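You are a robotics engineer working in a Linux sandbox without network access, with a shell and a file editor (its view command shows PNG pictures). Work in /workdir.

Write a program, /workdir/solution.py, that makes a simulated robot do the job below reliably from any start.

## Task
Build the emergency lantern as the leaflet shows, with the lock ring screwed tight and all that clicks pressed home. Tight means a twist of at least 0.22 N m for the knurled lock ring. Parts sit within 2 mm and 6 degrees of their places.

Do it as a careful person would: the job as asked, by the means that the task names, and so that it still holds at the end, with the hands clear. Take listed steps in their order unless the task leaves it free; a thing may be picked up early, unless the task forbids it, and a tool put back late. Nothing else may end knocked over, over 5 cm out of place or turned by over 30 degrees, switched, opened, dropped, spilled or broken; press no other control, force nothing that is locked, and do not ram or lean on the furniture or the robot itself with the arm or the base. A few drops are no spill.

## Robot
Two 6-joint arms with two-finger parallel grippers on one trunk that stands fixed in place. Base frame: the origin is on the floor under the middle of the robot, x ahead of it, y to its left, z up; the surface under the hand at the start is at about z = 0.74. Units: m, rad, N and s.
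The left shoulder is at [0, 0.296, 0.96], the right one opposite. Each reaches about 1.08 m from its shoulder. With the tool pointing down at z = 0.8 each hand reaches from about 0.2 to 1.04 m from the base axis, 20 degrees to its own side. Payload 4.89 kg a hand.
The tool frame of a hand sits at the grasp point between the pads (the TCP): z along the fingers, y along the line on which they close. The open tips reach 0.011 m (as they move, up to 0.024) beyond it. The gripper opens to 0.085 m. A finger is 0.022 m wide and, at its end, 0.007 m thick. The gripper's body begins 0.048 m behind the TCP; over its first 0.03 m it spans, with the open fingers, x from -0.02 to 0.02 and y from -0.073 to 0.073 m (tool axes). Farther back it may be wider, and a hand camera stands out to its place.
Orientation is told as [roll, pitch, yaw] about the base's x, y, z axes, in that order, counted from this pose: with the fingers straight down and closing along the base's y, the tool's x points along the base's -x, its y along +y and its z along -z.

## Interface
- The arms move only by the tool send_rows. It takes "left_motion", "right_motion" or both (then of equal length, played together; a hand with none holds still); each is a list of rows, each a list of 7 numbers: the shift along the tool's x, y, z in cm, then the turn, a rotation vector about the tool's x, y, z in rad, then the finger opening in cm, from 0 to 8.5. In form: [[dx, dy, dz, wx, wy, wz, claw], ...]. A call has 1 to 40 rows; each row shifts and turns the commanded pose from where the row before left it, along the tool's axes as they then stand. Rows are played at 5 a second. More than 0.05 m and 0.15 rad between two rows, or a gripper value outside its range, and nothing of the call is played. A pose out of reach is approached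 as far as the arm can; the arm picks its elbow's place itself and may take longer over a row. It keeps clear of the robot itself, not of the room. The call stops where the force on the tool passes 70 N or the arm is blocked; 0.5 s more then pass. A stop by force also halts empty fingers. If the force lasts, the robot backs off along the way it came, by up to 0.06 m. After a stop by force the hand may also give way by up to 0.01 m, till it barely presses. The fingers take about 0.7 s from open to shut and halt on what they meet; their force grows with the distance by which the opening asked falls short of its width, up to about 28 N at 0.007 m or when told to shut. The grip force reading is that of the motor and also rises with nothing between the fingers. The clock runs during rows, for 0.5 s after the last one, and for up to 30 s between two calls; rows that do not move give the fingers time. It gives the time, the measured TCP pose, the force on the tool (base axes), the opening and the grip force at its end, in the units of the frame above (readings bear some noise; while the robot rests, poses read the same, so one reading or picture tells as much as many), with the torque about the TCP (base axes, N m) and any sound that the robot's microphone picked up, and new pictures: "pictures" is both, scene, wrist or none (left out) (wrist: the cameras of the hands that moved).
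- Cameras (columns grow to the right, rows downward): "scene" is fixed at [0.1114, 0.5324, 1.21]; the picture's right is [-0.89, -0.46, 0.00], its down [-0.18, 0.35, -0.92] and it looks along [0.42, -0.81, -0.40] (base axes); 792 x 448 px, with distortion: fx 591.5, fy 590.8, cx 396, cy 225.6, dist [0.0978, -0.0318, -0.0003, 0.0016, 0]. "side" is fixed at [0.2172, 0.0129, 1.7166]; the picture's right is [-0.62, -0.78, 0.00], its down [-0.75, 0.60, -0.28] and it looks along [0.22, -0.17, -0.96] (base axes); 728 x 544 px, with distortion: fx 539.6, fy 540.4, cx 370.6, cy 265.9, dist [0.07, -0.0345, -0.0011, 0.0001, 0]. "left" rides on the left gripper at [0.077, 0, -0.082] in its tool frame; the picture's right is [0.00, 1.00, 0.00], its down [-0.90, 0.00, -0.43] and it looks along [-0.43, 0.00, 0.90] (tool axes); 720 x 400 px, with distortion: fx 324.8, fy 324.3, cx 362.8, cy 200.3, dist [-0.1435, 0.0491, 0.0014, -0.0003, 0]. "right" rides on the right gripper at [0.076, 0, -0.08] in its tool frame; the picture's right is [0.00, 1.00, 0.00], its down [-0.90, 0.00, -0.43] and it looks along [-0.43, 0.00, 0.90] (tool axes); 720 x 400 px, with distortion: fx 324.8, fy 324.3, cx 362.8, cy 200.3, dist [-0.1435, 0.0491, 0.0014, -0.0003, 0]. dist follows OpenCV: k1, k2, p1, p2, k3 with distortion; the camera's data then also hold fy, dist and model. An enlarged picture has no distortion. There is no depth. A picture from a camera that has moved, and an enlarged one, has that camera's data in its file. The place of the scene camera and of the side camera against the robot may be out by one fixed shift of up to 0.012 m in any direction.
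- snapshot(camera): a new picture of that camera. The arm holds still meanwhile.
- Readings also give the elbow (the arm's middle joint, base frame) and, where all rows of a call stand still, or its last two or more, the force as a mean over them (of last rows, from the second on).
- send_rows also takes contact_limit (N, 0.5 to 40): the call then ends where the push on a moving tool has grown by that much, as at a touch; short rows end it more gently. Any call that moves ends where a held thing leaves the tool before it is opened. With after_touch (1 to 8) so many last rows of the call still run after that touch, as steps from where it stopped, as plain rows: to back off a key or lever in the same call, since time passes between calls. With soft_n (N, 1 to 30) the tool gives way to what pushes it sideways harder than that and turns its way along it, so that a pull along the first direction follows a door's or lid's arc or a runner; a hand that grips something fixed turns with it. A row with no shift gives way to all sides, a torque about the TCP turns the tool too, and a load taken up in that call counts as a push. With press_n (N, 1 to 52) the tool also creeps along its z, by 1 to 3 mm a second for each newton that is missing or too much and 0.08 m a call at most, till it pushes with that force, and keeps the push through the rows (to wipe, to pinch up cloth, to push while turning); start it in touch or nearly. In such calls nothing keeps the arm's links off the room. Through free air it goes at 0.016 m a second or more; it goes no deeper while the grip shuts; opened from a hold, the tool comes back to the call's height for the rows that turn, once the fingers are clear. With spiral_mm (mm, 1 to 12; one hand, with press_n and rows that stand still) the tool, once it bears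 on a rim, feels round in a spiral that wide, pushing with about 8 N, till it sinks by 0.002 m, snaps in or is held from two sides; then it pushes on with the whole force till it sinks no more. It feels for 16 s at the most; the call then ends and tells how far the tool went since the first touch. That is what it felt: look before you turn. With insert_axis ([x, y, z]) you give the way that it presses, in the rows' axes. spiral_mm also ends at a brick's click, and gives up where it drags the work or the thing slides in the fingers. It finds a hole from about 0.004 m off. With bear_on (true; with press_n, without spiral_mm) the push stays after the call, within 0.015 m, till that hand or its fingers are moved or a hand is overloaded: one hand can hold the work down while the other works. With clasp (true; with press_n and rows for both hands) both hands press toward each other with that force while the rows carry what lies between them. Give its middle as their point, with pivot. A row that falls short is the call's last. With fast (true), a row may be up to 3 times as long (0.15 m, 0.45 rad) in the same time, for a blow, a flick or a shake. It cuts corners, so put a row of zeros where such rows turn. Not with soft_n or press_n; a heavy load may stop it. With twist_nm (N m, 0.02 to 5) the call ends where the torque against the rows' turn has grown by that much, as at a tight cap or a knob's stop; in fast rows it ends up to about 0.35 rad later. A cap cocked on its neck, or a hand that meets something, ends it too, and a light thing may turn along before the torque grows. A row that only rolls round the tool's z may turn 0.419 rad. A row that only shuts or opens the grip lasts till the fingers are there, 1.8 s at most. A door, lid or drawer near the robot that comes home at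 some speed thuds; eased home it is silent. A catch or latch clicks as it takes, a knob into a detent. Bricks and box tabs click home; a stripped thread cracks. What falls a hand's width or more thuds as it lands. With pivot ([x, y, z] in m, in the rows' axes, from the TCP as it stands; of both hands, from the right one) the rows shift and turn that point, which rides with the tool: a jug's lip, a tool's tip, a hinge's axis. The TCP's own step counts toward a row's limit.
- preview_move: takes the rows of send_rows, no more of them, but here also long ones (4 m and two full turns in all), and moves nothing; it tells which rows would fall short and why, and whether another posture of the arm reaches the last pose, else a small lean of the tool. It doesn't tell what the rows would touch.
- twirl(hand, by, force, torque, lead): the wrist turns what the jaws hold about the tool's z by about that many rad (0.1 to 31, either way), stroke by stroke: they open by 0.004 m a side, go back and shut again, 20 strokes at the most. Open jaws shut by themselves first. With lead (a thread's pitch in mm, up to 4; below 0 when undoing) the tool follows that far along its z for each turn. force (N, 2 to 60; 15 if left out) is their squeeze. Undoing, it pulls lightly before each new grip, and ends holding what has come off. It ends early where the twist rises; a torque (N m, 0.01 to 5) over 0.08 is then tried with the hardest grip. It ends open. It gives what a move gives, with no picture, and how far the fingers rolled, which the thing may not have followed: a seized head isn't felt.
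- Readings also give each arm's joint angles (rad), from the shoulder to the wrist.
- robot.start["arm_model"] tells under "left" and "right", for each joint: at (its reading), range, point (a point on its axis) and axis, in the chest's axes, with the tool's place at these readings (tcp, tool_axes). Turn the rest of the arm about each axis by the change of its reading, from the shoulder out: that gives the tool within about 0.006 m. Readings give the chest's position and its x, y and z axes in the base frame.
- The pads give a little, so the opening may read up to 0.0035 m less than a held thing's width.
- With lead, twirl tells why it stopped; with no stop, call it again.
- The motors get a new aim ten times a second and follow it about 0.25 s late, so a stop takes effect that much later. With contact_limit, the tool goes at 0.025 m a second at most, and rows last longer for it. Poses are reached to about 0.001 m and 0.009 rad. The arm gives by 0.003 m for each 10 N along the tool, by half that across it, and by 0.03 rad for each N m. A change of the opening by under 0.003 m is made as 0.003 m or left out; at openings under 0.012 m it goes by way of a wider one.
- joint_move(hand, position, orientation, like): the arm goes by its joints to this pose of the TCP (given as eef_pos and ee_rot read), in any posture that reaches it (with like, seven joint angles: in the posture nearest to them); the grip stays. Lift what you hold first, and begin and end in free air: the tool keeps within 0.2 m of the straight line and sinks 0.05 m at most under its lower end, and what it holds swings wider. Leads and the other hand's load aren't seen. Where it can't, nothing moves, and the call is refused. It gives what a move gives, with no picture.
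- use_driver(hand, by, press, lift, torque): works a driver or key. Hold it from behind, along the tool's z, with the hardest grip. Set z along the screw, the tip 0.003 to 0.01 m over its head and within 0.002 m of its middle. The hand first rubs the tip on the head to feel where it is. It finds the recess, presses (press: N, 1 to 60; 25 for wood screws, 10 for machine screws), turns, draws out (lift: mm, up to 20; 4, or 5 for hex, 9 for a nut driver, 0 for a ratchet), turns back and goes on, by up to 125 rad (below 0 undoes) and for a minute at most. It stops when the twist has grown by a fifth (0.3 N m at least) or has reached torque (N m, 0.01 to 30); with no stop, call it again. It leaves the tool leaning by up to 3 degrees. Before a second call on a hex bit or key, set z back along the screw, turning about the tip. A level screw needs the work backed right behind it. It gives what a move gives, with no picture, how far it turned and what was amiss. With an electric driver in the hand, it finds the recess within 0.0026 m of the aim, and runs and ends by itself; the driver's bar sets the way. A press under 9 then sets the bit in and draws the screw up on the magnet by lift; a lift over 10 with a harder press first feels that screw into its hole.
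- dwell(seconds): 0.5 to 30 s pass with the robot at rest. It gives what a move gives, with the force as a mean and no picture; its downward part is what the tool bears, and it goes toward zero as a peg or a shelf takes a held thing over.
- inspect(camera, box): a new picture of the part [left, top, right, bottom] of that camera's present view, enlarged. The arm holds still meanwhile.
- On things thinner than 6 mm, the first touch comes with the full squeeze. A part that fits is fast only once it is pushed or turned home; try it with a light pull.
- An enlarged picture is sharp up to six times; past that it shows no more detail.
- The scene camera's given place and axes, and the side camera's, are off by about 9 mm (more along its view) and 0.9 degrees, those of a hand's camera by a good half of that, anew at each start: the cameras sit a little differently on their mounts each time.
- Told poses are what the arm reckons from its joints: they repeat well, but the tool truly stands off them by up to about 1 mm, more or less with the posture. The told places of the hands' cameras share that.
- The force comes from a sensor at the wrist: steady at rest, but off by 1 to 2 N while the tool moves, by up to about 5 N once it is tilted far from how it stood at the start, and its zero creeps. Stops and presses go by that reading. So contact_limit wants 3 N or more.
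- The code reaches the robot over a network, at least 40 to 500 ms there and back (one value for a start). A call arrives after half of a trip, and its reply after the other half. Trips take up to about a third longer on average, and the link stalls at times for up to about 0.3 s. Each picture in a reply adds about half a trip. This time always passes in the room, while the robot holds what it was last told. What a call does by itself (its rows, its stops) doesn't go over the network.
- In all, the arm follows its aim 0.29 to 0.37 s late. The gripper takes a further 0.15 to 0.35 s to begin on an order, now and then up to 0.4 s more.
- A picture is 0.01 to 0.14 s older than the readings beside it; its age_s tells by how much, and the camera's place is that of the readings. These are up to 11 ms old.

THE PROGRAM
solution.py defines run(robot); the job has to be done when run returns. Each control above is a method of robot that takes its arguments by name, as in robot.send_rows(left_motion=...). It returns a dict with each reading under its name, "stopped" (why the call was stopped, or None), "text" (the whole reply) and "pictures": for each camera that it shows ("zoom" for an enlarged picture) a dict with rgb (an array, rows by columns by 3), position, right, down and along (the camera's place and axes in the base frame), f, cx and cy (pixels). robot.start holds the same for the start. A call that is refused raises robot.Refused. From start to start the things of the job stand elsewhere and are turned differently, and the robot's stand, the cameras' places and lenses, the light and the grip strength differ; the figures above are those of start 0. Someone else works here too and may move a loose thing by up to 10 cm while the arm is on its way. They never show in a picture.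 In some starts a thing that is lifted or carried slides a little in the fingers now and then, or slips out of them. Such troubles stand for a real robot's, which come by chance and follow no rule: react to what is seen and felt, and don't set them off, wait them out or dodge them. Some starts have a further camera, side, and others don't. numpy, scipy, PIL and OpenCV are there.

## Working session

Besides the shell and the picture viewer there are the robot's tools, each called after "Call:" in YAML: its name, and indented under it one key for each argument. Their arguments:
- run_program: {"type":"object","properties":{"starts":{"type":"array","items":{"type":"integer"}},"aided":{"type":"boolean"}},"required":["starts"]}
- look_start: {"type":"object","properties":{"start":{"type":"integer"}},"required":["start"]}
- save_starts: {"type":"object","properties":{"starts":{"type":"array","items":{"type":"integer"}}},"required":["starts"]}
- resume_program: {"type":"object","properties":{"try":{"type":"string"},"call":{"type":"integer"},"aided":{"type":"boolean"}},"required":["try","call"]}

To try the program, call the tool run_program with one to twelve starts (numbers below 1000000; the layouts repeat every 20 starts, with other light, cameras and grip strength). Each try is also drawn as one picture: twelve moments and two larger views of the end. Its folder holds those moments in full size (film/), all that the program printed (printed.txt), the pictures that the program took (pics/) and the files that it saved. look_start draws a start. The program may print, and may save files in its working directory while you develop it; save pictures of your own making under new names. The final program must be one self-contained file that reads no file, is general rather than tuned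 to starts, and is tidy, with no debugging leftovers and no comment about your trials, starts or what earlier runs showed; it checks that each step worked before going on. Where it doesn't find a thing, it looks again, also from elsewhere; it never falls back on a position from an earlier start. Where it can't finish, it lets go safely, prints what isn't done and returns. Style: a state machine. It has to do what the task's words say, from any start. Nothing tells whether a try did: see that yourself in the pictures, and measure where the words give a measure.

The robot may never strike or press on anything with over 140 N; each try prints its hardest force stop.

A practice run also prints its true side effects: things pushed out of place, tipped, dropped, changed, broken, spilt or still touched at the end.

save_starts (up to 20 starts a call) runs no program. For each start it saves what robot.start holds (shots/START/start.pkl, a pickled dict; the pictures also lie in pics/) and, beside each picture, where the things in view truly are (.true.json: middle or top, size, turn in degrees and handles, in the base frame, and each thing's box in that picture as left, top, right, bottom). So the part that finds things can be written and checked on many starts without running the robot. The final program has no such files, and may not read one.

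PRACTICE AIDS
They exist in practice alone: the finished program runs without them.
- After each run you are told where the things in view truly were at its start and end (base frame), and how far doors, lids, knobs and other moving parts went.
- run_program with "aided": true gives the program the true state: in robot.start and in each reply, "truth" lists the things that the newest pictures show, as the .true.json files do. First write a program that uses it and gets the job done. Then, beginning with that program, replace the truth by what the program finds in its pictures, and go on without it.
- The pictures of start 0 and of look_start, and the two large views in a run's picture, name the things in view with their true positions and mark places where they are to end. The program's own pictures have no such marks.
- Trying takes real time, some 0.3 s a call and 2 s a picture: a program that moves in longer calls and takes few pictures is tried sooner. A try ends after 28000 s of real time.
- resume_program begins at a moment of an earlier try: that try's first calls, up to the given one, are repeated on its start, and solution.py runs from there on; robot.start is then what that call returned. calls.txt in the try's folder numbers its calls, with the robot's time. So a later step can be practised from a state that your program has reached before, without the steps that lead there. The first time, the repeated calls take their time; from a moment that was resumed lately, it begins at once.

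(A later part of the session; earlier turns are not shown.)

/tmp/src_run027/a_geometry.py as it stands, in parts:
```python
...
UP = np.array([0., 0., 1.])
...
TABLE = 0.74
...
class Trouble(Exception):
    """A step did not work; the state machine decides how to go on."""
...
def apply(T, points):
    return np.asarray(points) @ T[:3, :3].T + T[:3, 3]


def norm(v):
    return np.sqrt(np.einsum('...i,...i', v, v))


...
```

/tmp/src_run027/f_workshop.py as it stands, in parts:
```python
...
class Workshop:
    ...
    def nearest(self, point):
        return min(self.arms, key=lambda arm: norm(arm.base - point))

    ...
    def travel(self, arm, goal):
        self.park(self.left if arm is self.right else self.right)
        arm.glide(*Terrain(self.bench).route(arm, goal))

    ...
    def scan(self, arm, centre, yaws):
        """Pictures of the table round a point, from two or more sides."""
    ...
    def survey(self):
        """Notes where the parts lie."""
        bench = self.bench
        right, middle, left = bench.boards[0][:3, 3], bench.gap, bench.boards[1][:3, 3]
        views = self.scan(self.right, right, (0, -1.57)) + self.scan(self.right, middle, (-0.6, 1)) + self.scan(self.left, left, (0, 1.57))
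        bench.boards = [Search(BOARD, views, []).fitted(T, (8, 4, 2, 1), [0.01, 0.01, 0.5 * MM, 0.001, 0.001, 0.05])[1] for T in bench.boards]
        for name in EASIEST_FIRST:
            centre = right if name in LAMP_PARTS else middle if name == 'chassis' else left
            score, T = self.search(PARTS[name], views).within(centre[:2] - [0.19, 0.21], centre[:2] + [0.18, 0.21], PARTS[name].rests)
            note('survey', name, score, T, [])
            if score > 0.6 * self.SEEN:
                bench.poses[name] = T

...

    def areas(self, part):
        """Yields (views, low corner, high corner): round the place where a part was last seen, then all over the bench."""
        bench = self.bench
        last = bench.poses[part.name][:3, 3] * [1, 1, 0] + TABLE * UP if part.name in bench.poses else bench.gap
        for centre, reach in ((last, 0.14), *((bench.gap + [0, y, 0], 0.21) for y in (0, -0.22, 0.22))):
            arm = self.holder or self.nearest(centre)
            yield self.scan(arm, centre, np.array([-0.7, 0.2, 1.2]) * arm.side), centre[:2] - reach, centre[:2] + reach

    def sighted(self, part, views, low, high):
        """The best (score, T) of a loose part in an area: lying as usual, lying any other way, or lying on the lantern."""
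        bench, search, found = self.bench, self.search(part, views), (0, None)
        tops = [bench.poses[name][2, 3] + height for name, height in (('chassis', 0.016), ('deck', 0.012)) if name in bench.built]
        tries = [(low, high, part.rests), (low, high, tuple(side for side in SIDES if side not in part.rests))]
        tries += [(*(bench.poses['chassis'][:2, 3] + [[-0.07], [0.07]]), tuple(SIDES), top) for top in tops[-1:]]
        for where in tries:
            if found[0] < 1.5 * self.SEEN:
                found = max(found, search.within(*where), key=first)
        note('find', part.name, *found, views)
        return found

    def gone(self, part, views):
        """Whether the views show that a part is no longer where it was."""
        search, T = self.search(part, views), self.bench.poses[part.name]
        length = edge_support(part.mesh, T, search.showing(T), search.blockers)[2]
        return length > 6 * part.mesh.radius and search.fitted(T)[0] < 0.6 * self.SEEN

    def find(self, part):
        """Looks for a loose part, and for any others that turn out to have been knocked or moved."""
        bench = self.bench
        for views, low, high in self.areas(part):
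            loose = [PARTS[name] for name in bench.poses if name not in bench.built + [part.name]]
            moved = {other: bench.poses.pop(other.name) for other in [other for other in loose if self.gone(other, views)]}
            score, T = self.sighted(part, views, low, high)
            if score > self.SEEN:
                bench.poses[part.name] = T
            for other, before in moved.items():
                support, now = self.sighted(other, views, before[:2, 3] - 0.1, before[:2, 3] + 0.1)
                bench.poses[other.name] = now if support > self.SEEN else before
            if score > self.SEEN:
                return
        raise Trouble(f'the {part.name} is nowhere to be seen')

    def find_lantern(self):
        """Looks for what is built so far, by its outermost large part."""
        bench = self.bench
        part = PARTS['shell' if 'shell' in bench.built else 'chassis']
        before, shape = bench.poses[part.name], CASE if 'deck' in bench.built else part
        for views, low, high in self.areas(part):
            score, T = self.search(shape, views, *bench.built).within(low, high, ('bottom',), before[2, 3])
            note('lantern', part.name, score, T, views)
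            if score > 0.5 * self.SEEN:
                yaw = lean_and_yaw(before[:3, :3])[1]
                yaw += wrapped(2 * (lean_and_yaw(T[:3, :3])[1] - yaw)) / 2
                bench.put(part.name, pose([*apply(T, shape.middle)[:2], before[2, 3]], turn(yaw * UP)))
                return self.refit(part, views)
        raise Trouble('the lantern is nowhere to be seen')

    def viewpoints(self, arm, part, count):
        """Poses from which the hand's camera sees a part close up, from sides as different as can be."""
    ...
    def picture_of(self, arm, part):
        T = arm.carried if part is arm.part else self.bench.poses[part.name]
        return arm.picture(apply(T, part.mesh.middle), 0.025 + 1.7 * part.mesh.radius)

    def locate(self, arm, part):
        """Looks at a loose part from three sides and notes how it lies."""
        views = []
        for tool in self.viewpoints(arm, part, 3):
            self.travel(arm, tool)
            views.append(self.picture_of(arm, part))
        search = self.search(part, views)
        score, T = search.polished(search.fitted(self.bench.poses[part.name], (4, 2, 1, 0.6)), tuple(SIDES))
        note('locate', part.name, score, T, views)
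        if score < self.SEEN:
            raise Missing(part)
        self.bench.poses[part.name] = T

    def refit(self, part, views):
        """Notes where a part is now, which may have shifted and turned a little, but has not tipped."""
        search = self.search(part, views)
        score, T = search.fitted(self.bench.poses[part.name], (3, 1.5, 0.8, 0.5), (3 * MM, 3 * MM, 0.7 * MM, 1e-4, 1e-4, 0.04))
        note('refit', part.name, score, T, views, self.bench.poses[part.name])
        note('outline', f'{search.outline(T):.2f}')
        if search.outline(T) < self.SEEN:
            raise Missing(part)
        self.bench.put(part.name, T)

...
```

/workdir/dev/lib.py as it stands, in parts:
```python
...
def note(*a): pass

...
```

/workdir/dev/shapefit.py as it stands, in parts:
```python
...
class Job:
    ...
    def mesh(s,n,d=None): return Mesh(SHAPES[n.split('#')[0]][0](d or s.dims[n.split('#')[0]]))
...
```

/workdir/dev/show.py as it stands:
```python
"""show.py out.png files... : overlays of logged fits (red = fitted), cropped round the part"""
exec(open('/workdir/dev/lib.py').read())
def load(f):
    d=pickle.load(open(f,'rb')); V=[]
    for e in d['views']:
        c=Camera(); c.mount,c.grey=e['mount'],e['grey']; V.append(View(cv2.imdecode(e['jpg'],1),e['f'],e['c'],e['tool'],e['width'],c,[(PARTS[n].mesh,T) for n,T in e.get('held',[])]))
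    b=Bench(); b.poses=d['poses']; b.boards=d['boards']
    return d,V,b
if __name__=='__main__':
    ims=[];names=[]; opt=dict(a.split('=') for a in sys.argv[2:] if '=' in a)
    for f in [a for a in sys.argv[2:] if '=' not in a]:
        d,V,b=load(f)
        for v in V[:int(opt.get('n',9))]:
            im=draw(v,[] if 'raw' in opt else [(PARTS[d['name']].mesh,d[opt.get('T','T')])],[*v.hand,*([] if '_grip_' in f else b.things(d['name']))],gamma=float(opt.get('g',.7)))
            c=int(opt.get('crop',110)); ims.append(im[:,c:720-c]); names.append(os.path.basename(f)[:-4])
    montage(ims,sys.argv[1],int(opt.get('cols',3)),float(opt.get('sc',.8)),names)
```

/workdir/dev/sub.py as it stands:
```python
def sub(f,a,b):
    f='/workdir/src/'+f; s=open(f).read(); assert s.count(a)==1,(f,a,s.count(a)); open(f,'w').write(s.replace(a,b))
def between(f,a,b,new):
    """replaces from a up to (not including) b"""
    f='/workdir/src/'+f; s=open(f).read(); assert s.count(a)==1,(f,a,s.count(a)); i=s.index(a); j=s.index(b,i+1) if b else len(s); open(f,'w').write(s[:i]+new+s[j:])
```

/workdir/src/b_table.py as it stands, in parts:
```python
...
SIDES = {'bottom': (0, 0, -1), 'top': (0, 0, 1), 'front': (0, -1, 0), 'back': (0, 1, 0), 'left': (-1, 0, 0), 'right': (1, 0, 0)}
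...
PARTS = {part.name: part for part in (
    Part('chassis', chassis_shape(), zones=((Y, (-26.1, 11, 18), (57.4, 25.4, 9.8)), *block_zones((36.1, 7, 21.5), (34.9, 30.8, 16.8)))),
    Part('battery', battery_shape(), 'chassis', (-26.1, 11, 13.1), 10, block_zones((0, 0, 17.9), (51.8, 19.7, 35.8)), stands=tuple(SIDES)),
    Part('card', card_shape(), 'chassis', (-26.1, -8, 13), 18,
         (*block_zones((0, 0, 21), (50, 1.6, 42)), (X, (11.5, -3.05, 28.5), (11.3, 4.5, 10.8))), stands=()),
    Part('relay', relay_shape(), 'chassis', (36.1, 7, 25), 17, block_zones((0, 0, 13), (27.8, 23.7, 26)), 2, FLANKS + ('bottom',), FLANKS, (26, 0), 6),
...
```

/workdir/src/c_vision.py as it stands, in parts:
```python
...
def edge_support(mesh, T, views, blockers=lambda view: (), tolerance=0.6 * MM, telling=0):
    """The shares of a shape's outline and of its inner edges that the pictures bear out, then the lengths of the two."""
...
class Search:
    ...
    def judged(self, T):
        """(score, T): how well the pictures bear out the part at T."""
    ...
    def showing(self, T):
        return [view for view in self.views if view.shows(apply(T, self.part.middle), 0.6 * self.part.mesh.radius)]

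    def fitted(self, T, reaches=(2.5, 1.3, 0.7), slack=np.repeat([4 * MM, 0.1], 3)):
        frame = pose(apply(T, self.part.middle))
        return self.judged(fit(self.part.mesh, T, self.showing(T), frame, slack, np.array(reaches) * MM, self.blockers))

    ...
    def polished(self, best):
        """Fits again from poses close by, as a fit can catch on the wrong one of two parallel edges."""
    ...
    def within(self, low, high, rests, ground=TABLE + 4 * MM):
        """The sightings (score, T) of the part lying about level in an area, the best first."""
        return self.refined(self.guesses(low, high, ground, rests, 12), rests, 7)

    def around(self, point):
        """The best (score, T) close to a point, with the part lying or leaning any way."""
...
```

```bash
cd /workdir; cat dev/build.sh dev/hooks.py dev/exp_drops.py dev/lib.py dev/summ.py dev/sub.py
```

```text
#!/bin/bash
# build.sh final | build.sh [STOP=state,part] [RESUME=path] [EXP=file] [KEEP=0] [VERBOSE=1]
cd /workdir
if [ "$1" = final ]; then cat src/*.py | grep -v '^\s*note(' > solution.py; python3 -m py_compile solution.py; exit; fi
STOP=; STATE=; RESUME=; EXP=; KEEP=1; VERBOSE=0; CAP=2700
for a in "$@"; do eval "$a"; done
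[ -n "$RESUME" ] && RESUME=$(realpath $RESUME)
{ echo "import os; os.environ.setdefault('OMP_NUM_THREADS','1'); os.environ.setdefault('OPENBLAS_NUM_THREADS','1')"; cat src/*.py; echo; echo "STOP=tuple('$STOP'.split(',')); RESUME='$RESUME'; STATE='$STATE'; KEEP=$KEEP; VERBOSE=$VERBOSE; CAP=$CAP"
echo "STATES='calibrate survey find locate pick set_down found_base insert fasten verify recover find_lantern examine finish'.split()"; cat dev/hooks.py; [ -n "$EXP" ] && cat $EXP; } > solution.py
python3 -m py_compile solution.py


# ======== dev hooks
import pickle as _pk, os as _os, time as _time, io as _io
np.set_printoptions(suppress=True,linewidth=200,precision=1)
_D=dict(calls=0,n=0,job=None,truth={},t0=_time.time())
_log=open('log.txt','a',buffering=1); _print=print
def say(*a): _print(f"[{_D['calls']}]",*a,file=_log)
def print(*a): say('PRINT',*a); _print(*a)
def _f(v,n=1): return '['+' '.join('0' if abs(x)<.5*10**-n else f'{x:.{n}f}' for x in v)+']'
def _tw(T): return _f(np.r_[T[:3,3]*1000,np.degrees(turn_vector(T[:3,:3]))])
def _truth(name,T):
    t=[v for k,v in _D['truth'].items() if name in k.split()]
    if not t or T is None: return ''
    t=t[0]; return f"terr {_f((apply(T,PARTS[name].mesh.middle)-t['centre'])*1000,0)} tilt {np.degrees(np.arccos(min(1,T[2,2]))):.0f}/{t['tilt']} yaw {np.degrees(np.arctan2(T[1,0],T[0,0])):.0f}/{t['yaw']}"
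def note(kind,*a):
    if kind=='plan':
        p=a[0]; tilt=lambda T:np.degrees(np.arccos(np.clip(-(T@p.grip)[2,2],-1,1)))
        say(f"plan {p.arm.name} {p.purpose} cost {p.cost:.1f} w {p.width*1000:.0f} gap {p.gap*1000:.0f}/{p.room*1000:.0f} tilt {tilt(p.origin):.0f}/{tilt(p.place):.0f} grip {(p.grip[:3,3]*1000).round(1)}")
    elif not a or isinstance(a[0],str) and len(a)<3: say(kind,*a)
    elif isinstance(a[0],str):
        name,score,T,views=a[:4]; s=''
        if len(a)>4 and T is not None:
            F=a[5] if len(a)>5 else pose(apply(a[4],PARTS[name].mesh.middle)); s=f'moved {_tw(inverse(F)@T@inverse(a[4])@F)}'
        say(kind,name,f'{score:.2f}',s,_truth(name,T))
        if views and KEEP and (T is not None or kind=='find'):
            things=_D['job'].bench.things(name)
            _pk.dump(dict(truth=dict(_D['truth']),built=list(_D['job'].bench.built),name=name,T=T,before=a[4] if len(a)>4 else None,poses=dict(_D['job'].bench.poses),boards=_D['job'].bench.boards,
                views=[dict(jpg=cv2.imencode('.jpg',v.rgb,[1,97])[1],f=v.f,c=v.centre,tool=v.tool,width=v.width,mount=v.camera.mount,grey=v.camera.grey,held=[(_D['job'].part.name,h[1]) for h in v.hand[1:]]) for v in views]),open(f"v{_D['calls']:04d}_{kind}_{name}.pkl",'wb'))
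    else:
        T,arm=a[:2]; r=arm.link.reply; d=arm.tool
        say(kind,'off',_f((d-T)[:3,3]*1000),_f(np.degrees(turn_vector(d[:3,:3]@T[:3,:3].T))),'F',_f(arm.reading('wrist_force'),0),f'w {arm.width*1000:.1f}',('TOUCH' if 'as was asked' in (r['stopped'] or '') else (r['stopped'] or '')[:120]),*a[2:])
_view=View.__init__
def _vi(self,rgb,f,centre,tool,width,camera,held=()): _view(self,rgb,f,centre,tool,width,camera,held); self.width=width
View.__init__=_vi
_call=Link.call
def _c(self,control,**k):
    if _D['calls']>1400 or _time.time()-_D['t0']>CAP: raise SystemExit('dev cap')
    _D['calls']+=1; r=_call(self,control,**k)
    for t in r.get('truth',[]) if control=='inspect' else []: _D['truth'][t['name']]=t
    for l in r['text'].split('\n'):
        if any(w in l.lower() for w in('sound','click','thud','heard','slid','fell','short','crack','leant','stopped')) and 'as was asked' not in l: say('   >>',l[:200])
    if VERBOSE: open('replies.txt','a').write(f"#{_D['calls']} {control} { {a:b for a,b in k.items() if 'motion' not in a} }\n{r['text']}\n")
    return r
Link.call=_c
class _P(_pk.Pickler):
    def persistent_id(self,o):
        if isinstance(o,Part): return ('part',o.name)
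        if isinstance(o,Trouble): return ('none',)
        if isinstance(o,Link): return ('link',)
        if isinstance(o,View): return ('none',)
        if isinstance(o,np.ndarray) and o.size>100000: return ('shape',o.shape)
    def reducer_override(self,o):
        if type(o).__name__ in globals() and type(o) is globals()[type(o).__name__] and type(o).__name__ in('Job','Handling','Workshop','Bench','Arm','Camera','Plan','Imprint'):
            return dict,(),None,None,iter([('__cls',type(o).__name__),*o.__dict__.items()])
        return NotImplemented
def _revive(o,memo):
    if id(o) in memo: return memo[id(o)]
    if type(o) is dict and '__cls' in o:
        n=memo[id(o)]=object.__new__(globals()[o['__cls']]); n.__dict__.update({k:_revive(v,memo) for k,v in o.items() if k!='__cls'}); return n
    if type(o) is Counter: return o
    if type(o) in(list,tuple): n=memo[id(o)]=type(o)(_revive(v,memo) for v in o); return n
    return o
def _wrap(name):
    f=getattr(Job,name)
    def g(self):
        _D['job']=self; say('==',name,self.part.name if self.part else '',f"clock {self.shop.link.reply['clock']:.0f} real {_time.time()-_D['t0']:.0f} cpu {_time.process_time():.0f} rss {__import__('resource').getrusage(0).ru_maxrss//1024}",
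            )
        with open(f"s{_D['calls']:04d}_{name}.pkl",'wb') as o: _P(o).dump((self,name,_D['calls']))
        if (name,self.part and self.part.name)==STOP: return None
        return f(self)
    g.__name__=name; setattr(Job,name,g)
for _n in STATES:
    if hasattr(Job,_n): _wrap(_n)
_run=run
def run(robot):
    _D['t0']=_time.time()
    for t in robot.start.get('truth',[]): _D['truth'][t['name']]=t
    if not RESUME: return _run(robot)
    link=Link(robot)
    class U(_pk.Unpickler):
        def persistent_load(self,p): return PARTS[p[1]] if p[0]=='part' else link if p[0]=='link' else None if p[0]=='none' else np.zeros(p[1],np.uint8)
    job,name,_D['calls']=U(open(RESUME,'rb')).load(); job=_revive(job,{}); _D['job']=job
    for a in job.shop.arms:
        if abs(a.limits[5,1])<3: a.limits=a.limits+[-.15,.15]; a.limits[2,0],a.limits[4]=.15,(.3,np.pi-.3)
    job.shop.link.latched=False
    if not hasattr(job,'visits'):
        job.visits,job.trouble=Counter(),None
        for a in job.shop.arms: a.span=0
    if 'experiment' in globals(): return experiment(job)
    job.run(getattr(job,STATE or name))

# ---- practice only: lets parts fall, to see how they land and whether they are found and stood up again
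def _true(name): return [v for k,v in _D['truth'].items() if name in k.split()][0]
def _drop(shop,arm,rng,natural):
    b=shop.bench; part=arm.part
    for k in range(40):
        to=b.gap+[rng.uniform(-.14,.08),rng.uniform(-.2,.2) if k%2 or rng.random()<.5 else rng.uniform(-.05,.05),0]
        R=turn(rng.uniform(-.8,.8)*UP)@arm.tool[:3,:3]@turn([0,0 if natural else rng.uniform(-1.05,1.05),0])
        if -R[2,2]<.5: continue
        goal=pose(to+.3*UP,R); goal=raised(goal,TABLE+rng.uniform(.07,.13)-apply(goal,arm.load)[:,2].min())
        start=shifted(goal,turn(rng.uniform(0,6.3)*UP)[:,0]*.1); end=shifted(goal,(goal-start)[:3,3]*.45)
        if Terrain(b).passable(arm,np.array([start,goal,end]),12).all(): break
    else: raise Trouble('no drop place')
    shop.travel(arm,start)
    d=inverse(start)[:3,:3]@(goal-start)[:3,3]/.1; w=arm.width
    rows=[[*(100*d*s).tolist(),0,0,0,o] for s,o in((.022,0),(.045,min(8.5,100*w+.5)),(.045,min(8.5,100*w+.5)),(.03,min(8.5,100*w+.5)),(0,min(8.5,100*w+1.5)),(0,min(8.5,100*w+1.5)),(0,min(8.5,100*w+1.5)))]
    arm.opening=rows[-1][6]/100; shop.link.call('send_rows',**{f'{arm.name}_motion':rows}); arm.aimed=arm.tool; shop.unload(arm)
    say('DROP',part.name,'natural' if natural else 'tilted',_f(goal[:3,3]*1000,0))
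def _look(job,part):
    shop=job.shop
    try: shop.find(part)
    except Trouble as e: say('FINDFAIL',part.name,e,_true(part.name)); raise
    t=_true(part.name); say('REST',part.name,t['centre'],'tilt',t['tilt'],'yaw',t['yaw'],t['foot_top_z'])
    T=shop.bench.poses[part.name]; off=t['centre']-apply(T,part.mesh.middle)
    if norm(off)>.012: say('FINDWRONG',part.name); shop.bench.poses[part.name]=shifted(T,off)
    shop.locate(shop.nearest(np.array(t['centre'])),part)
def _stand(job,part):
    shop=job.shop; b=shop.bench; tipped=False
    for k in range(4):
        if b.poses[part.name][2,2]>.9: return
        P=Planner(b,shop.arms,part); spot=P.free_spots(2)[-1]
        seat=part.placed(spot,np.eye(3)); Bench.seat=lambda s,p:seat
        plan=P.plan(tipped)
        if not plan: say('NOPLAN',part.name); return
        job.plan=plan; note('plan',plan); shop.pick(part,plan); shop.set_down(plan); tipped=plan.purpose=='shift'
        try:
            if tipped: raise Missing(part)
            shop.locate(plan.arm,part)
        except Missing: _look(job,part)
        t=_true(part.name); say('AFTER',part.name,plan.purpose,'tilt',t['tilt'])
def run(robot):
    _D['t0']=_time.time()
    for t in robot.start.get('truth',[]): _D['truth'][t['name']]=t
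    job=Job(robot); _D['job']=job; job.calibrate(); job.survey(); shop=job.shop; b=shop.bench
    rng=np.random.default_rng(int(b.poses['chassis'][0,3]*1e7))
    names=list(rng.permutation(list(PARTS)))
    for name in names:
        if _time.time()-_D['t0']>CAP-330: break
        part=job.part=PARTS[name]; say('==== part',name,f"real {_time.time()-_D['t0']:.0f}")
        try:
            def plan():
                P=Planner(b,shop.arms,part); T=b.poses[name]; here=P.holds(T)
                return P.between(here,P.holds(pose(b.gap+.15*UP,T[:3,:3])),'regrip')
            if name not in b.poses: shop.find(part)
            p=plan()
            if not p: say('skip'); continue
            try: shop.locate(p.arm,part)
            except Missing: shop.find(part); shop.locate(p.arm,part)
            p=job.plan=plan()
            if not p: say('skip'); continue
            try: shop.pick(part,p); _drop(shop,p.arm,rng,rng.random()<.55)
            except Missing:
                if p.arm.part: shop.unload(p.arm); say('DROP',name,'real')
                p.arm.set_opening(p.arm.width+.01); shop.withdraw(p.arm)
            _look(job,part)
            if name not in('card','relay','fuse','battery','handle'): _stand(job,part)
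        except (Trouble,ValueError,LookupError) as e:
            say('TROUBLE',name,repr(e)[:150])
            try:
                for arm in shop.arms:
                    if arm.part: shop.unload(arm)
                    if not arm.opening: arm.set_opening(arm.width+.008)
                    shop.withdraw(arm)
                if name in b.poses: b.poses[name]=shifted(b.poses[name],_true(name)['centre']-apply(b.poses[name],part.mesh.middle))
            except Trouble as e: say('TROUBLE2',e)
"""dev helper: loads the src modules and survey logs"""
import glob,pickle,sys,os,time
os.environ.setdefault('OMP_NUM_THREADS','1'); os.environ.setdefault('OPENBLAS_NUM_THREADS','1')
for f in sorted(glob.glob('/workdir/src/*.py')): exec(compile(open(f).read(),f,'exec'))
cv2.setNumThreads(1)
np.set_printoptions(suppress=True,linewidth=200,precision=2)
def survey(s):
    L,tr=pickle.load(open(glob.glob(f'/workdir/runs/00[678]_start{s}/log.pkl')[0],'rb'))
    cams={h:Camera() for h in('left','right')}
    return [View(e['rgb'],e['f'],e['c'],e['tool'],e['width'],cams[e['h']]) for e in L],cams,tr
def draw(view,things,blockers=(),img=None,gamma=0.8):
    img=(255*(view.rgb[:,:,::-1]/255.)**gamma).astype(np.uint8).copy() if img is None else img
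    for m,T in things:
        e=Edges(view,m,T,[b for b in blockers if b[0] is not m],most=1200)
        for (u,v),o in zip(view.project(apply(T,e.points)),e.outline): cv2.circle(img,(int(u*16),int(v*16)),10,(0,0,255) if o else (255,255,0),-1,cv2.LINE_AA,4)
    return img
def montage(ims,out,cols=2,sc=1,names=None):
    ims=[cv2.resize(i[::-1,::-1],None,fx=sc,fy=sc,interpolation=cv2.INTER_AREA) for i in ims]
    for i,n in zip(ims,names or []): cv2.putText(i,str(n),(3,14),0,0.45,(0,255,255),1)
    H=max(i.shape[0] for i in ims);W=max(i.shape[1] for i in ims); M=np.zeros((-(-len(ims)//cols)*H,cols*W,3),np.uint8)
    for k,i in enumerate(ims): M[k//cols*H:k//cols*H+i.shape[0],k%cols*W:k%cols*W+i.shape[1]]=i
    cv2.imwrite(out,M)
def tw(T): return np.r_[T[:3,3],turn_vector(T[:3,:3])]*1000
def calibrated(s):
    V,cams,tr=survey(s); cache=f'/tmp/cal{s}.pkl'
    if os.path.exists(cache):
        for h,(m,g) in pickle.load(open(cache,'rb')).items(): cams[h].mount,cams[h].grey=m,g
        return renew(V),cams,tr
    for h,k in(('left',0),('right',4)):
        cams[h].balance(V[k+3].rgb)
        q=cams[h].calibrate(V[k:k+3])
        if q<.7: print('poor calibration',s,h,q)
    pickle.dump({h:(c.mount,c.grey) for h,c in cams.items()},open(cache,'wb'))
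    return renew(V),cams,tr
def truth_of(tr,n): return [v for k,v in tr.items() if n in k.split() or ' ' in n and n in k][0]
def crops(V,part,T,others=(),n=3,px=260,extra=None):
    out=[]; c=apply(T,part.mesh.middle)
    for v in V:
        uv=v.project(c)
        if v.inside(uv,10) and len(out)<n and not v.hidden(apply(inverse(v.pose),c)[None],v.faces(v.hand))[0]:
            r=part.mesh.radius*v.scale(c)*1.25; k=px/(2*r)
            w=View(cv2.warpAffine(v.rgb,np.array([[k,0,px/2-k*uv[0]],[0,k,px/2-k*uv[1]]]),(px,px),flags=cv2.INTER_CUBIC),v.f*k,(v.centre-uv)*k+px/2,v.tool,.085,v.camera)
            w.hand=v.hand; out.append(draw(w,[(part.mesh,T)],[*v.hand,*others],gamma=.7))
    return out+[np.zeros((px,px,3),np.uint8)]*(n-len(out))
def truth_pose(tr,n):
    t=truth_of(tr,n); T=pose(t['centre'])@spin(np.radians(t['yaw']))@pose(-PARTS[n].mesh.middle)
    if n=='deck': T[2,3]=t['foot_top_z'][1]-.0272
    return T
def detail(S,T):
    m=S.part.mesh; vs=S.showing(T); return np.round([*edge_support(m,T,vs,S.blockers),tone_support(m,T,vs,S.blockers)],2)

def renew(V):
    for v in V: v.pose=v.tool@v.camera.mount; v.from_room=inverse(v.pose); v.maps={}
    return V

def state(f):
    """loads a pickled Job offline; the arms stand at their aimed poses"""
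    class L: pass
    link=L(); link.reply={}; link.clicks=0
    class U(pickle.Unpickler):
        def persistent_load(self,p): return PARTS[p[1]] if p[0]=='part' else link if p[0]=='link' else None
    def rev(o,memo):
        if id(o) in memo: return memo[id(o)]
        if type(o) is dict and '__cls' in o:
            n=memo[id(o)]=object.__new__(globals()[o['__cls']]); n.__dict__.update({k:rev(v,memo) for k,v in o.items() if k!='__cls'}); return n
        if type(o) in(list,tuple): n=memo[id(o)]=type(o)(rev(v,memo) for v in o); return n
        return o
    job=rev(U(open(f,'rb')).load()[0],{})
    for a in job.shop.arms: place(a,a.aimed)
    return job
def place(a,T):
    a.aimed=T; a.link.reply.update({f'{a.name}_eef_pos':T[:3,3],f'{a.name}_ee_rot':Rotation.from_matrix(T[:3,:3]@TOOL_DOWN).as_euler('xyz'),f'{a.name}_width':a.opening})
def note(*a): pass

def load(f):
    d=pickle.load(open(f,'rb')); V=[]
    for e in d['views']:
        c=Camera(); c.mount,c.grey=e['mount'],e['grey']; V.append(View(cv2.imdecode(e['jpg'],1),e['f'],e['c'],e['tool'],e['width'],c,[(PARTS[n].mesh,T) for n,T in e.get('held',[])]))
    b=Bench(); b.poses=d['poses']; b.boards=d['boards']
    return d,V,b
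def agrees(part,T,t,lim=14):
    tilt=np.degrees(np.arccos(np.clip(T[2,2],-1,1))); yaw=np.degrees(np.arctan2(T[1,0],T[0,0]))
    per={1:360,2:180}.get(part.ways)
    return abs(tilt-t['tilt'])<lim and (per is None or abs(T[2,0])>.8 or abs((yaw-t['yaw']+per/2)%per-per/2)<lim)
#!/usr/bin/env python3
"""summ.py runs/NNN_start* : one line per part plus anomalies"""
import sys,re,numpy as np
brief='-b' in sys.argv
for d in [a for a in sys.argv[1:] if a[0]!='-']:
    try: L=open(d+'/log.txt').read().split('\n')
    except FileNotFoundError: print('#####',d,'no log'); continue
    st=[l for l in L if ' == ' in l]
    print('#####',d,st[-1] if st else '')
    cur=None; line=''; n=0
    def out():
        global line,n
        if line and not brief and n<40: print(line[:400]); n+=1
        line=''
    for l in L:
        m=re.match(r'\[(\d+)\] +(\S+) ?(.*)',l)
        if not m: continue
        c,k,r=m.groups(); w=r.split()
        vec=lambda key,i=0:[float(x) for x in re.findall(r'\[([^\]]*)\]',r[r.index(key):])[i].split()] if key in r else None
        if k=='==':
            if len(w)>1 and w[1]!='clock' and w[1]!=cur: out(); cur=w[1]; line=f'{c} {cur}:'
            if w[0] in('find','find_lantern'): line+=' '+w[0].upper()
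        elif k=='PRINT' or k=='>>':
            if 'torque grew' in r or 'sank and' in r: continue
            if r=='heard: snap, pop': line+=' SNAP-POP'; continue
            if r=='heard: snap': line+=' SNAP'; continue
            out(); n+=1
            if n<60: print('    !',c,r[:200])
            line=f'  {cur}+'
        elif k=='locate':
            t=vec('terr'); line+=f' L{w[1]}'+(f' ERR{t}' if t and max(map(abs,t))>3 else '')
        elif k=='plan': line+=f' {w[0][0].upper()}:{w[1]}'+(f'(t{w[9]})' if max(map(int,w[9].split("/")))>10 else '')
        elif k=='grip':
            v=vec('moved')
            if max(map(abs,v[:3]))>.7: line+=f' G{w[1]}{v[:3]}'
        elif k=='held':
            t=vec('terr'); ti=re.search(r'tilt (\d+)/(\d+)',r)
            if t and (max(map(abs,np.subtract(t,[0,0,3 if cur=='deck' else .5])))>2 or abs(int(ti[1])-int(ti[2]))>2): line+=f' HERR{t}{ti[1]}/{ti[2]}'
        elif k=='imprint':
            if float(w[1])>max(.3,float(w[0])+.1) and float(w[2][:-2])>=3: line+=f' SLID({r})'
        elif k=='soft': line+=f' soft{w[-1]}:{vec("off")[2]}'
        elif k=='push':
            v=vec('off'); line+=f' {w[-1]}N:{v[2]}'
        elif k=='spiral': line+=' SPIRAL'
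        elif k=='stroke': last=w[-1]; line=re.sub(r' M\S+$','',line)+f' M{float(last):.2f}'
        elif k=='refit':
            v=vec('moved')
            if v and (max(map(abs,v[:2]))>1.2 or abs(v[5])>1.5): line+=f' refit-{w[0]}{[v[0],v[1],v[5]]}'
        elif k=='outline':
            if float(w[0])<.55: line+=f' o{w[0]}'
        elif k=='seated': line+=f' S{w[1]}'
        elif k=='free':
            v=vec('moved')
            if max(map(abs,v[:3]))>1 or max(map(abs,v[3:5]))>3: line+=f' free{w[1]}{v}'
    out()
def sub(f,a,b):
    f='/workdir/src/'+f; s=open(f).read(); assert s.count(a)==1,(f,a,s.count(a)); open(f,'w').write(s.replace(a,b))
def between(f,a,b,new):
    """replaces from a up to (not including) b"""
    f='/workdir/src/'+f; s=open(f).read(); assert s.count(a)==1,(f,a,s.count(a)); i=s.index(a); j=s.index(b,i+1) if b else len(s); open(f,'w').write(s[:i]+new+s[j:])
```

```bash
cd /workdir; cat /tmp/t4.py; echo ------; cat /tmp/t25.py; echo ------; cat /tmp/t30.py; echo -----; cat /tmp/t11.py; echo -----; cat /tmp/t40.py | head -40
```

```text
exec(open('/workdir/dev/lib.py').read())
if len(sys.argv)<2:
    for p in PARTS.values(): print(p.name,len(p.lookalikes),len(p.level_turns(p.rests)),len(p.hull),len(p.mesh.triangles))
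for s in map(int,sys.argv[1:]):
    V,cams,tr=calibrated(s); B=np.array(truth_of(tr,'lamp parts')['centre']); found={}; row=[]; t0=time.time()
    for n,p in PARTS.items():
        t=time.time(); tt=truth_of(tr,n)
        side=0 if n in('deck','handle','dome','ring','knob','fuse','diode','reflector') else 1 if n=='chassis' else 2
        C=B+[0,.217*side,0]
        S=Search(p,V[8:],[(PARTS[o].mesh,T) for o,T in found.items()])
        sc,T=S.within(C[:2]-[.19,.21],C[:2]+[.18,.21],p.rests)
        if T is None: row.append(f'{n}:NONE'); continue
        found[n]=T; e=norm(apply(T,p.mesh.middle)-tt['centre'])*1000
        tilt=np.degrees(np.arccos(T[2,2])); yaw=np.degrees(np.arctan2(T[1,0],T[0,0])); dy=(yaw-tt['yaw']+180)%360-180
        if p.ways==2: dy=(dy+90)%180-90
        bad=e>4 or abs(tilt-tt['tilt'])>4 or (p.ways and abs(dy)>5 and tt['tilt']<45)
        row.append(f"{n[:4]}:{sc:.2f}"+(f"[BAD e{e:.0f} t{tilt:.0f}/{tt['tilt']} y{dy:.0f}]" if bad else '')+(f'({time.time()-t:.0f}s)' if time.time()-t>4 else ''))
    print(s,*row,f'{time.time()-t0:.0f}s',flush=True)
    pickle.dump(found,open(f'/tmp/found{s}.pkl','wb'))
------
import sys; A=sys.argv[1:]; sys.argv=sys.argv[:1]
__name__='x'
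exec(open('/workdir/dev/show.py').read())
import glob,re
# confirm-outline statistics and verify decisions on logged views
for d0 in A:
    print('\n##',d0); L=open(d0+'/log.txt').read().split('\n'); st=None; o=[]
    for l in L:
        m=re.match(r'\[(\d+)\] == (\w+) (\w+)',l)
        if m: st,pt=m[2],m[3]
        m=re.match(r'\[(\d+)\] outline (\S+)',l)
        if m and st=='pick': o.append(m[2])
    print('confirm',sorted(o)[:4])
    for f in sorted(glob.glob(d0+'/v*_seated_*')):
        d,V,b=load(f); P=PARTS[d['name']]; S=Search(P,V,b.things(P.name)); E=d['before']
        sc,T=S.fitted(E,(1.5,1,.6),np.repeat([.6*MM,.01],3))
        s2,T2=max((sc+.15,T),*(S.fitted(raised(E,r),(4,2,1,.5)) for r in(0,5*MM)),key=first)
        print(P.name,f'{S.outline(T2):.2f}',('' if b.seated(P,T2) else f'NOT {sc:.2f} {s2:.2f} {tw(inverse(b.seat(P))@T2).round(0)}'),end='; ')
------
exec(open('/workdir/dev/lib.py').read())
class L: pass
link=L(); link.robot=L(); link.robot.start=link.reply=pickle.load(open('/workdir/shots/0/start.pkl','rb'))
arms=[Arm(link,n) for n in('left','right')]
def stable(p):
    H=ConvexHull(p.mesh.points); com=p.body.cloud(2*MM).mean(0); out=[]
    for e in H.equations:
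        n=e[:3]; on=p.mesh.points[abs(p.mesh.points@n+e[3])<0.2*MM]
        R=turn(swing(n,-UP)); q=((on-com)@R.T)[:,:2]
        try: h=ConvexHull(q); m=-h.equations[:,2].max()
        except Exception: continue
        key=np.array([np.hypot(n[0],n[1]),0,n[2]]) if p.ways==ROUND else abs(n)*[1,1,0]+n*[0,0,1] if p.ways==2 else n
        if m>(0.3 if p.ways==ROUND else 1.5)*MM and all(key@k<.97 for k,_ in out): out.append((key,R))
    return out
if __name__=='__main__':
  s=int(sys.argv[1]); rng=np.random.default_rng(s)
  b=Bench(); b.boards=pickle.load(open(f'/tmp/boards{s}.pkl','rb')); b.poses=pickle.load(open(f'/tmp/found{s}.pkl','rb'))
  for n,p in PARTS.items():
    goal=pose(b.gap+[-.07,0.01,0]) if n=='chassis' else b.seat(p)
    if len(sys.argv)<3 or n in sys.argv[2:]:
      row=[];t0=time.time()
      for key,R in stable(p):
        spot=Planner(b,arms,p).free_spots(2)[0]
        b.poses[n]=p.placed(spot,turn(rng.uniform(0,6.3)*UP)@R); txt=f'{key.round(1)}'.replace(' ','',1); sh=False
        for k in range(4):
            pl=Planner(b,arms,p).plan(sh)
            if not pl: txt+=' NONE'; break
            T=b.poses[n]@pl.grip
            txt+=f" {pl.arm.name[0]}{dict(fit='',regrip='*',shift='#')[pl.purpose]}{pl.cost:.0f}w{pl.width*1000:.0f}t{np.degrees(np.arccos(-T[2,2].clip(-1,1))):.0f}/{np.degrees(np.arccos(-(pl.place@pl.grip)[2,2].clip(-1,1))):.0f}"
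            if pl.purpose=='fit': break
            b.poses[n]=pl.place
            if sh and pl.purpose=='shift': txt+=f' tilt{np.degrees(np.arccos(pl.place[2,2])):.0f}'; break
            sh=pl.purpose=='shift'
        row.append(txt)
      print(n,f'{time.time()-t0:.0f}s',' | '.join(row),flush=True)
    b.poses[n]=goal; b.built.append(n)
-----
exec(open('/workdir/dev/lib.py').read())
class L: pass
link=L(); link.robot=L(); link.robot.start=link.reply=pickle.load(open('/workdir/shots/0/start.pkl','rb'))
arms=[Arm(link,n) for n in('left','right')]

t=time.time(); print({n:len(p.grips[0]) for n,p in PARTS.items()},time.time()-t)
for s in map(int,sys.argv[1:]):
    b=Bench(); b.boards=pickle.load(open(f'/tmp/boards{s}.pkl','rb')); b.poses=pickle.load(open(f'/tmp/found{s}.pkl','rb')); row=[]; t0=time.time()
    for n,p in PARTS.items():
        P=Planner(b,arms,p)
        goal=pose(b.gap+[-.07,0.01,0]) if n=='chassis' else b.seat(p)
        try:
            pl=P.plan(); T=b.poses[n]@pl.grip
            row.append(f"{n[:4]}:{pl.arm.name[0]}{dict(fit='',regrip='*',shift='#')[pl.purpose]} {pl.cost:.1f} w{pl.width*1000:.0f} g{pl.gap*1000:.0f} t{np.degrees(np.arccos(-T[2,2])):.0f}/{np.degrees(np.arccos(-(pl.place@pl.grip)[2,2].clip(-1,1))):.0f};")
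        except Trouble as e: row.append(n+':FAIL;')
        b.poses[n]=goal
    print(s,*row,f'{time.time()-t0:.0f}s',flush=True)
-----
"""list of first finds after a drop: file, score, error"""
exec(open('/workdir/dev/show.py').read().split("if __name__")[0])
import re
cases=[]
for run in sorted(glob.glob('/workdir/runs/027_start*')):
    L=open(run+'/log.txt').read().split('\n'); cur=None
    for l in L:
        m=re.match(r'\[(\d+)\] (DROP|plan \w+ shift)\s*(\w*)',l)
        if m and m[2]=='DROP': cur=m[3]
        m=re.match(r'\[(\d+)\] find (\w+) ([\d.]+)\s*(.*)',l)
        if m and m[2]==cur:
            f=f'{run}/v{int(m[1]):04d}_find_{cur}.pkl'; d=pickle.load(open(f,'rb')); t=truth_of(d['truth'],cur)
            cases.append((cur,f,float(m[3]),m[4],t)); cur=None
pickle.dump(cases,open('/tmp/cases.pkl','wb'))
for n,f,s,txt,t in sorted(cases,key=lambda c:c[0]):
    m=re.match(r'terr \[(.*)\] tilt (\d+)/(\d+)',txt)
    ok=m and norm(np.array(m[1].split(),float))<4 and abs(int(m[2])-int(m[3]))<12 and s>.4
    if not ok: print(n,f[23:31],s,txt,t['centre'])
print(len(cases))
```

```bash
cd /workdir; cat > /tmp/e1.py <<'EOF'
exec(open('/workdir/dev/sub.py').read())
F='f_workshop.py'
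sub(F,"centre[:2] + [0.18, 0.21], PARTS[name].rests)\n","centre[:2] + [0.18, 0.21], PARTS[name].rests)[0]\n")
between(F,"    def areas(self, part):","    def find_lantern(self):",'''    def areas(self, part):
        """Yields (views, low corner, high corner): round the place where a part was last seen, then all over the bench."""
        bench = self.bench
        last = bench.poses[part.name][:3, 3] * [1, 1, 0] + TABLE * UP if part.name in bench.poses else bench.gap
        others = [bench.gap + [x, y, 0] for x, y in ((0, 0), (0, -0.22), (0, 0.22), (-0.2, -0.17), (-0.2, 0.17))]
        for centre, reach in ((last, 0.14), *((centre, 0.21) for centre in sorted(others, key=lambda centre: norm(centre - last)))):
            arm = self.holder or self.nearest(centre)
            yield self.scan(arm, centre, np.array([-0.7, 0.2, 1.2]) * arm.side), centre[:2] - reach, centre[:2] + reach

    def sightings(self, part, views, low, high):
        """The likeliest (score, T) of a loose part in an area: lying as usual, lying any other way, or lying on the lantern."""
        bench, search, found = self.bench, self.search(part, views), [(0, None)]
        tops = [bench.poses[name][2, 3] + height for name, height in (('chassis', 0.016), ('deck', 0.012)) if name in bench.built]
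        tries = [(low, high, part.rests), (low, high, tuple(side for side in SIDES if side not in part.rests))]
        tries += [(*(bench.poses['chassis'][:2, 3] + [[-0.07], [0.07]]), tuple(SIDES), top) for top in tops[-1:]]
        for where in tries:
            if found[0][0] < 1.5 * self.SEEN:
                found = sorted(found + search.within(*where), key=first, reverse=True)
        note('find', part.name, *found[0], views)
        kept = []
        for score, T in found:
            if score > 0.3 * self.SEEN and all(norm(apply(T - other, part.middle)) > 0.6 * part.mesh.radius for _, other in kept):
                kept.append((score, T))
        return kept

    def review(self, views, *without):
        """Notes the loose parts that the views show a little off their places; takes out and returns those that are gone."""
        poses, gone = self.bench.poses, {}
        for part in [PARTS[name] for name in poses if name not in (*self.bench.built, *without)]:
            search, before = self.search(part, views, *without), poses[part.name]
            if edge_support(part.mesh, before, search.showing(before), search.blockers)[2] > 6 * part.mesh.radius:
                score, T = max(search.fitted(before), search.fitted(before, (6, 4, 2, 1)), key=first)
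                if score < 0.6 * self.SEEN:
                    gone[part] = poses.pop(part.name)
                elif score > search.judged(before)[0] + 0.15:
                    poses[part.name] = T
        return gone

    def find(self, part):
        """Looks for a loose part, and for any others that turn out to have been knocked or moved."""
        poses, tried = self.bench.poses, []
        for views, low, high in self.areas(part):
            gone = self.review(views, part.name)
            poses.pop(part.name, None)
            found = self.sightings(part, views, low, high)
            for other, before in gone.items():
                sightings = self.sightings(other, views, before[:2, 3] - 0.1, before[:2, 3] + 0.1)
                poses[other.name] = next((T for score, T in sightings if score > 0.75 * self.SEEN), before)
            for T in [T for _, T in found if all(norm(apply(T - other, part.middle)) > 0.01 for other in tried)][:2]:
                poses[part.name] = T
                tried.append(T)
                if self.locate(self.nearest(T[:3, 3]), part):
                    return
                del poses[part.name]
        raise Trouble(f'the {part.name} is nowhere to be seen')

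''')
sub(F,"within(low, high, ('bottom',), before[2, 3])\n","within(low, high, ('bottom',), before[2, 3])[0]\n")
between(F,"    def locate(self, arm, part):","    def refit(self",'''    def locate(self, arm, part):
        """Looks at a loose part from three sides and notes how it lies; returns whether it is there."""
        views, before = [], self.bench.poses[part.name]
        for tool in self.viewpoints(arm, part, 3):
            self.travel(arm, tool)
            views.append(self.picture_of(arm, part))
        search = self.search(part, views)
        score, T = search.polished(search.fitted(before, (4, 2, 1, 0.6)))
        if score < 1.5 * self.SEEN:
            afresh = search.around(apply(T if score > self.SEEN else before, part.middle))
            afresh = search.polished(afresh) if afresh[0] > 0.5 * score else afresh
            score, T = afresh if afresh[0] > score + 0.05 else (score, T)
        note('locate', part.name, score, T, views)
        if score > self.SEEN:
            self.bench.poses[part.name] = T
        return score > self.SEEN

''')
EOF
python3 /tmp/e1.py; grep -n "locate(" src/*.py
```

```text
src/f_workshop.py:147:                if self.locate(self.nearest(T[:3, 3]), part):
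src/f_workshop.py:190:    def locate(self, arm, part):
src/g_machine.py:47:    def locate(self):
src/g_machine.py:49:        self.shop.locate(plan.arm if plan else self.shop.nearest(self.bench.poses[self.part.name][:3, 3]), self.part)
src/g_machine.py:78:        self.shop.locate(self.plan.arm, self.part)
src/g_machine.py:133:        self.shop.locate(self.plan.arm, part)
```

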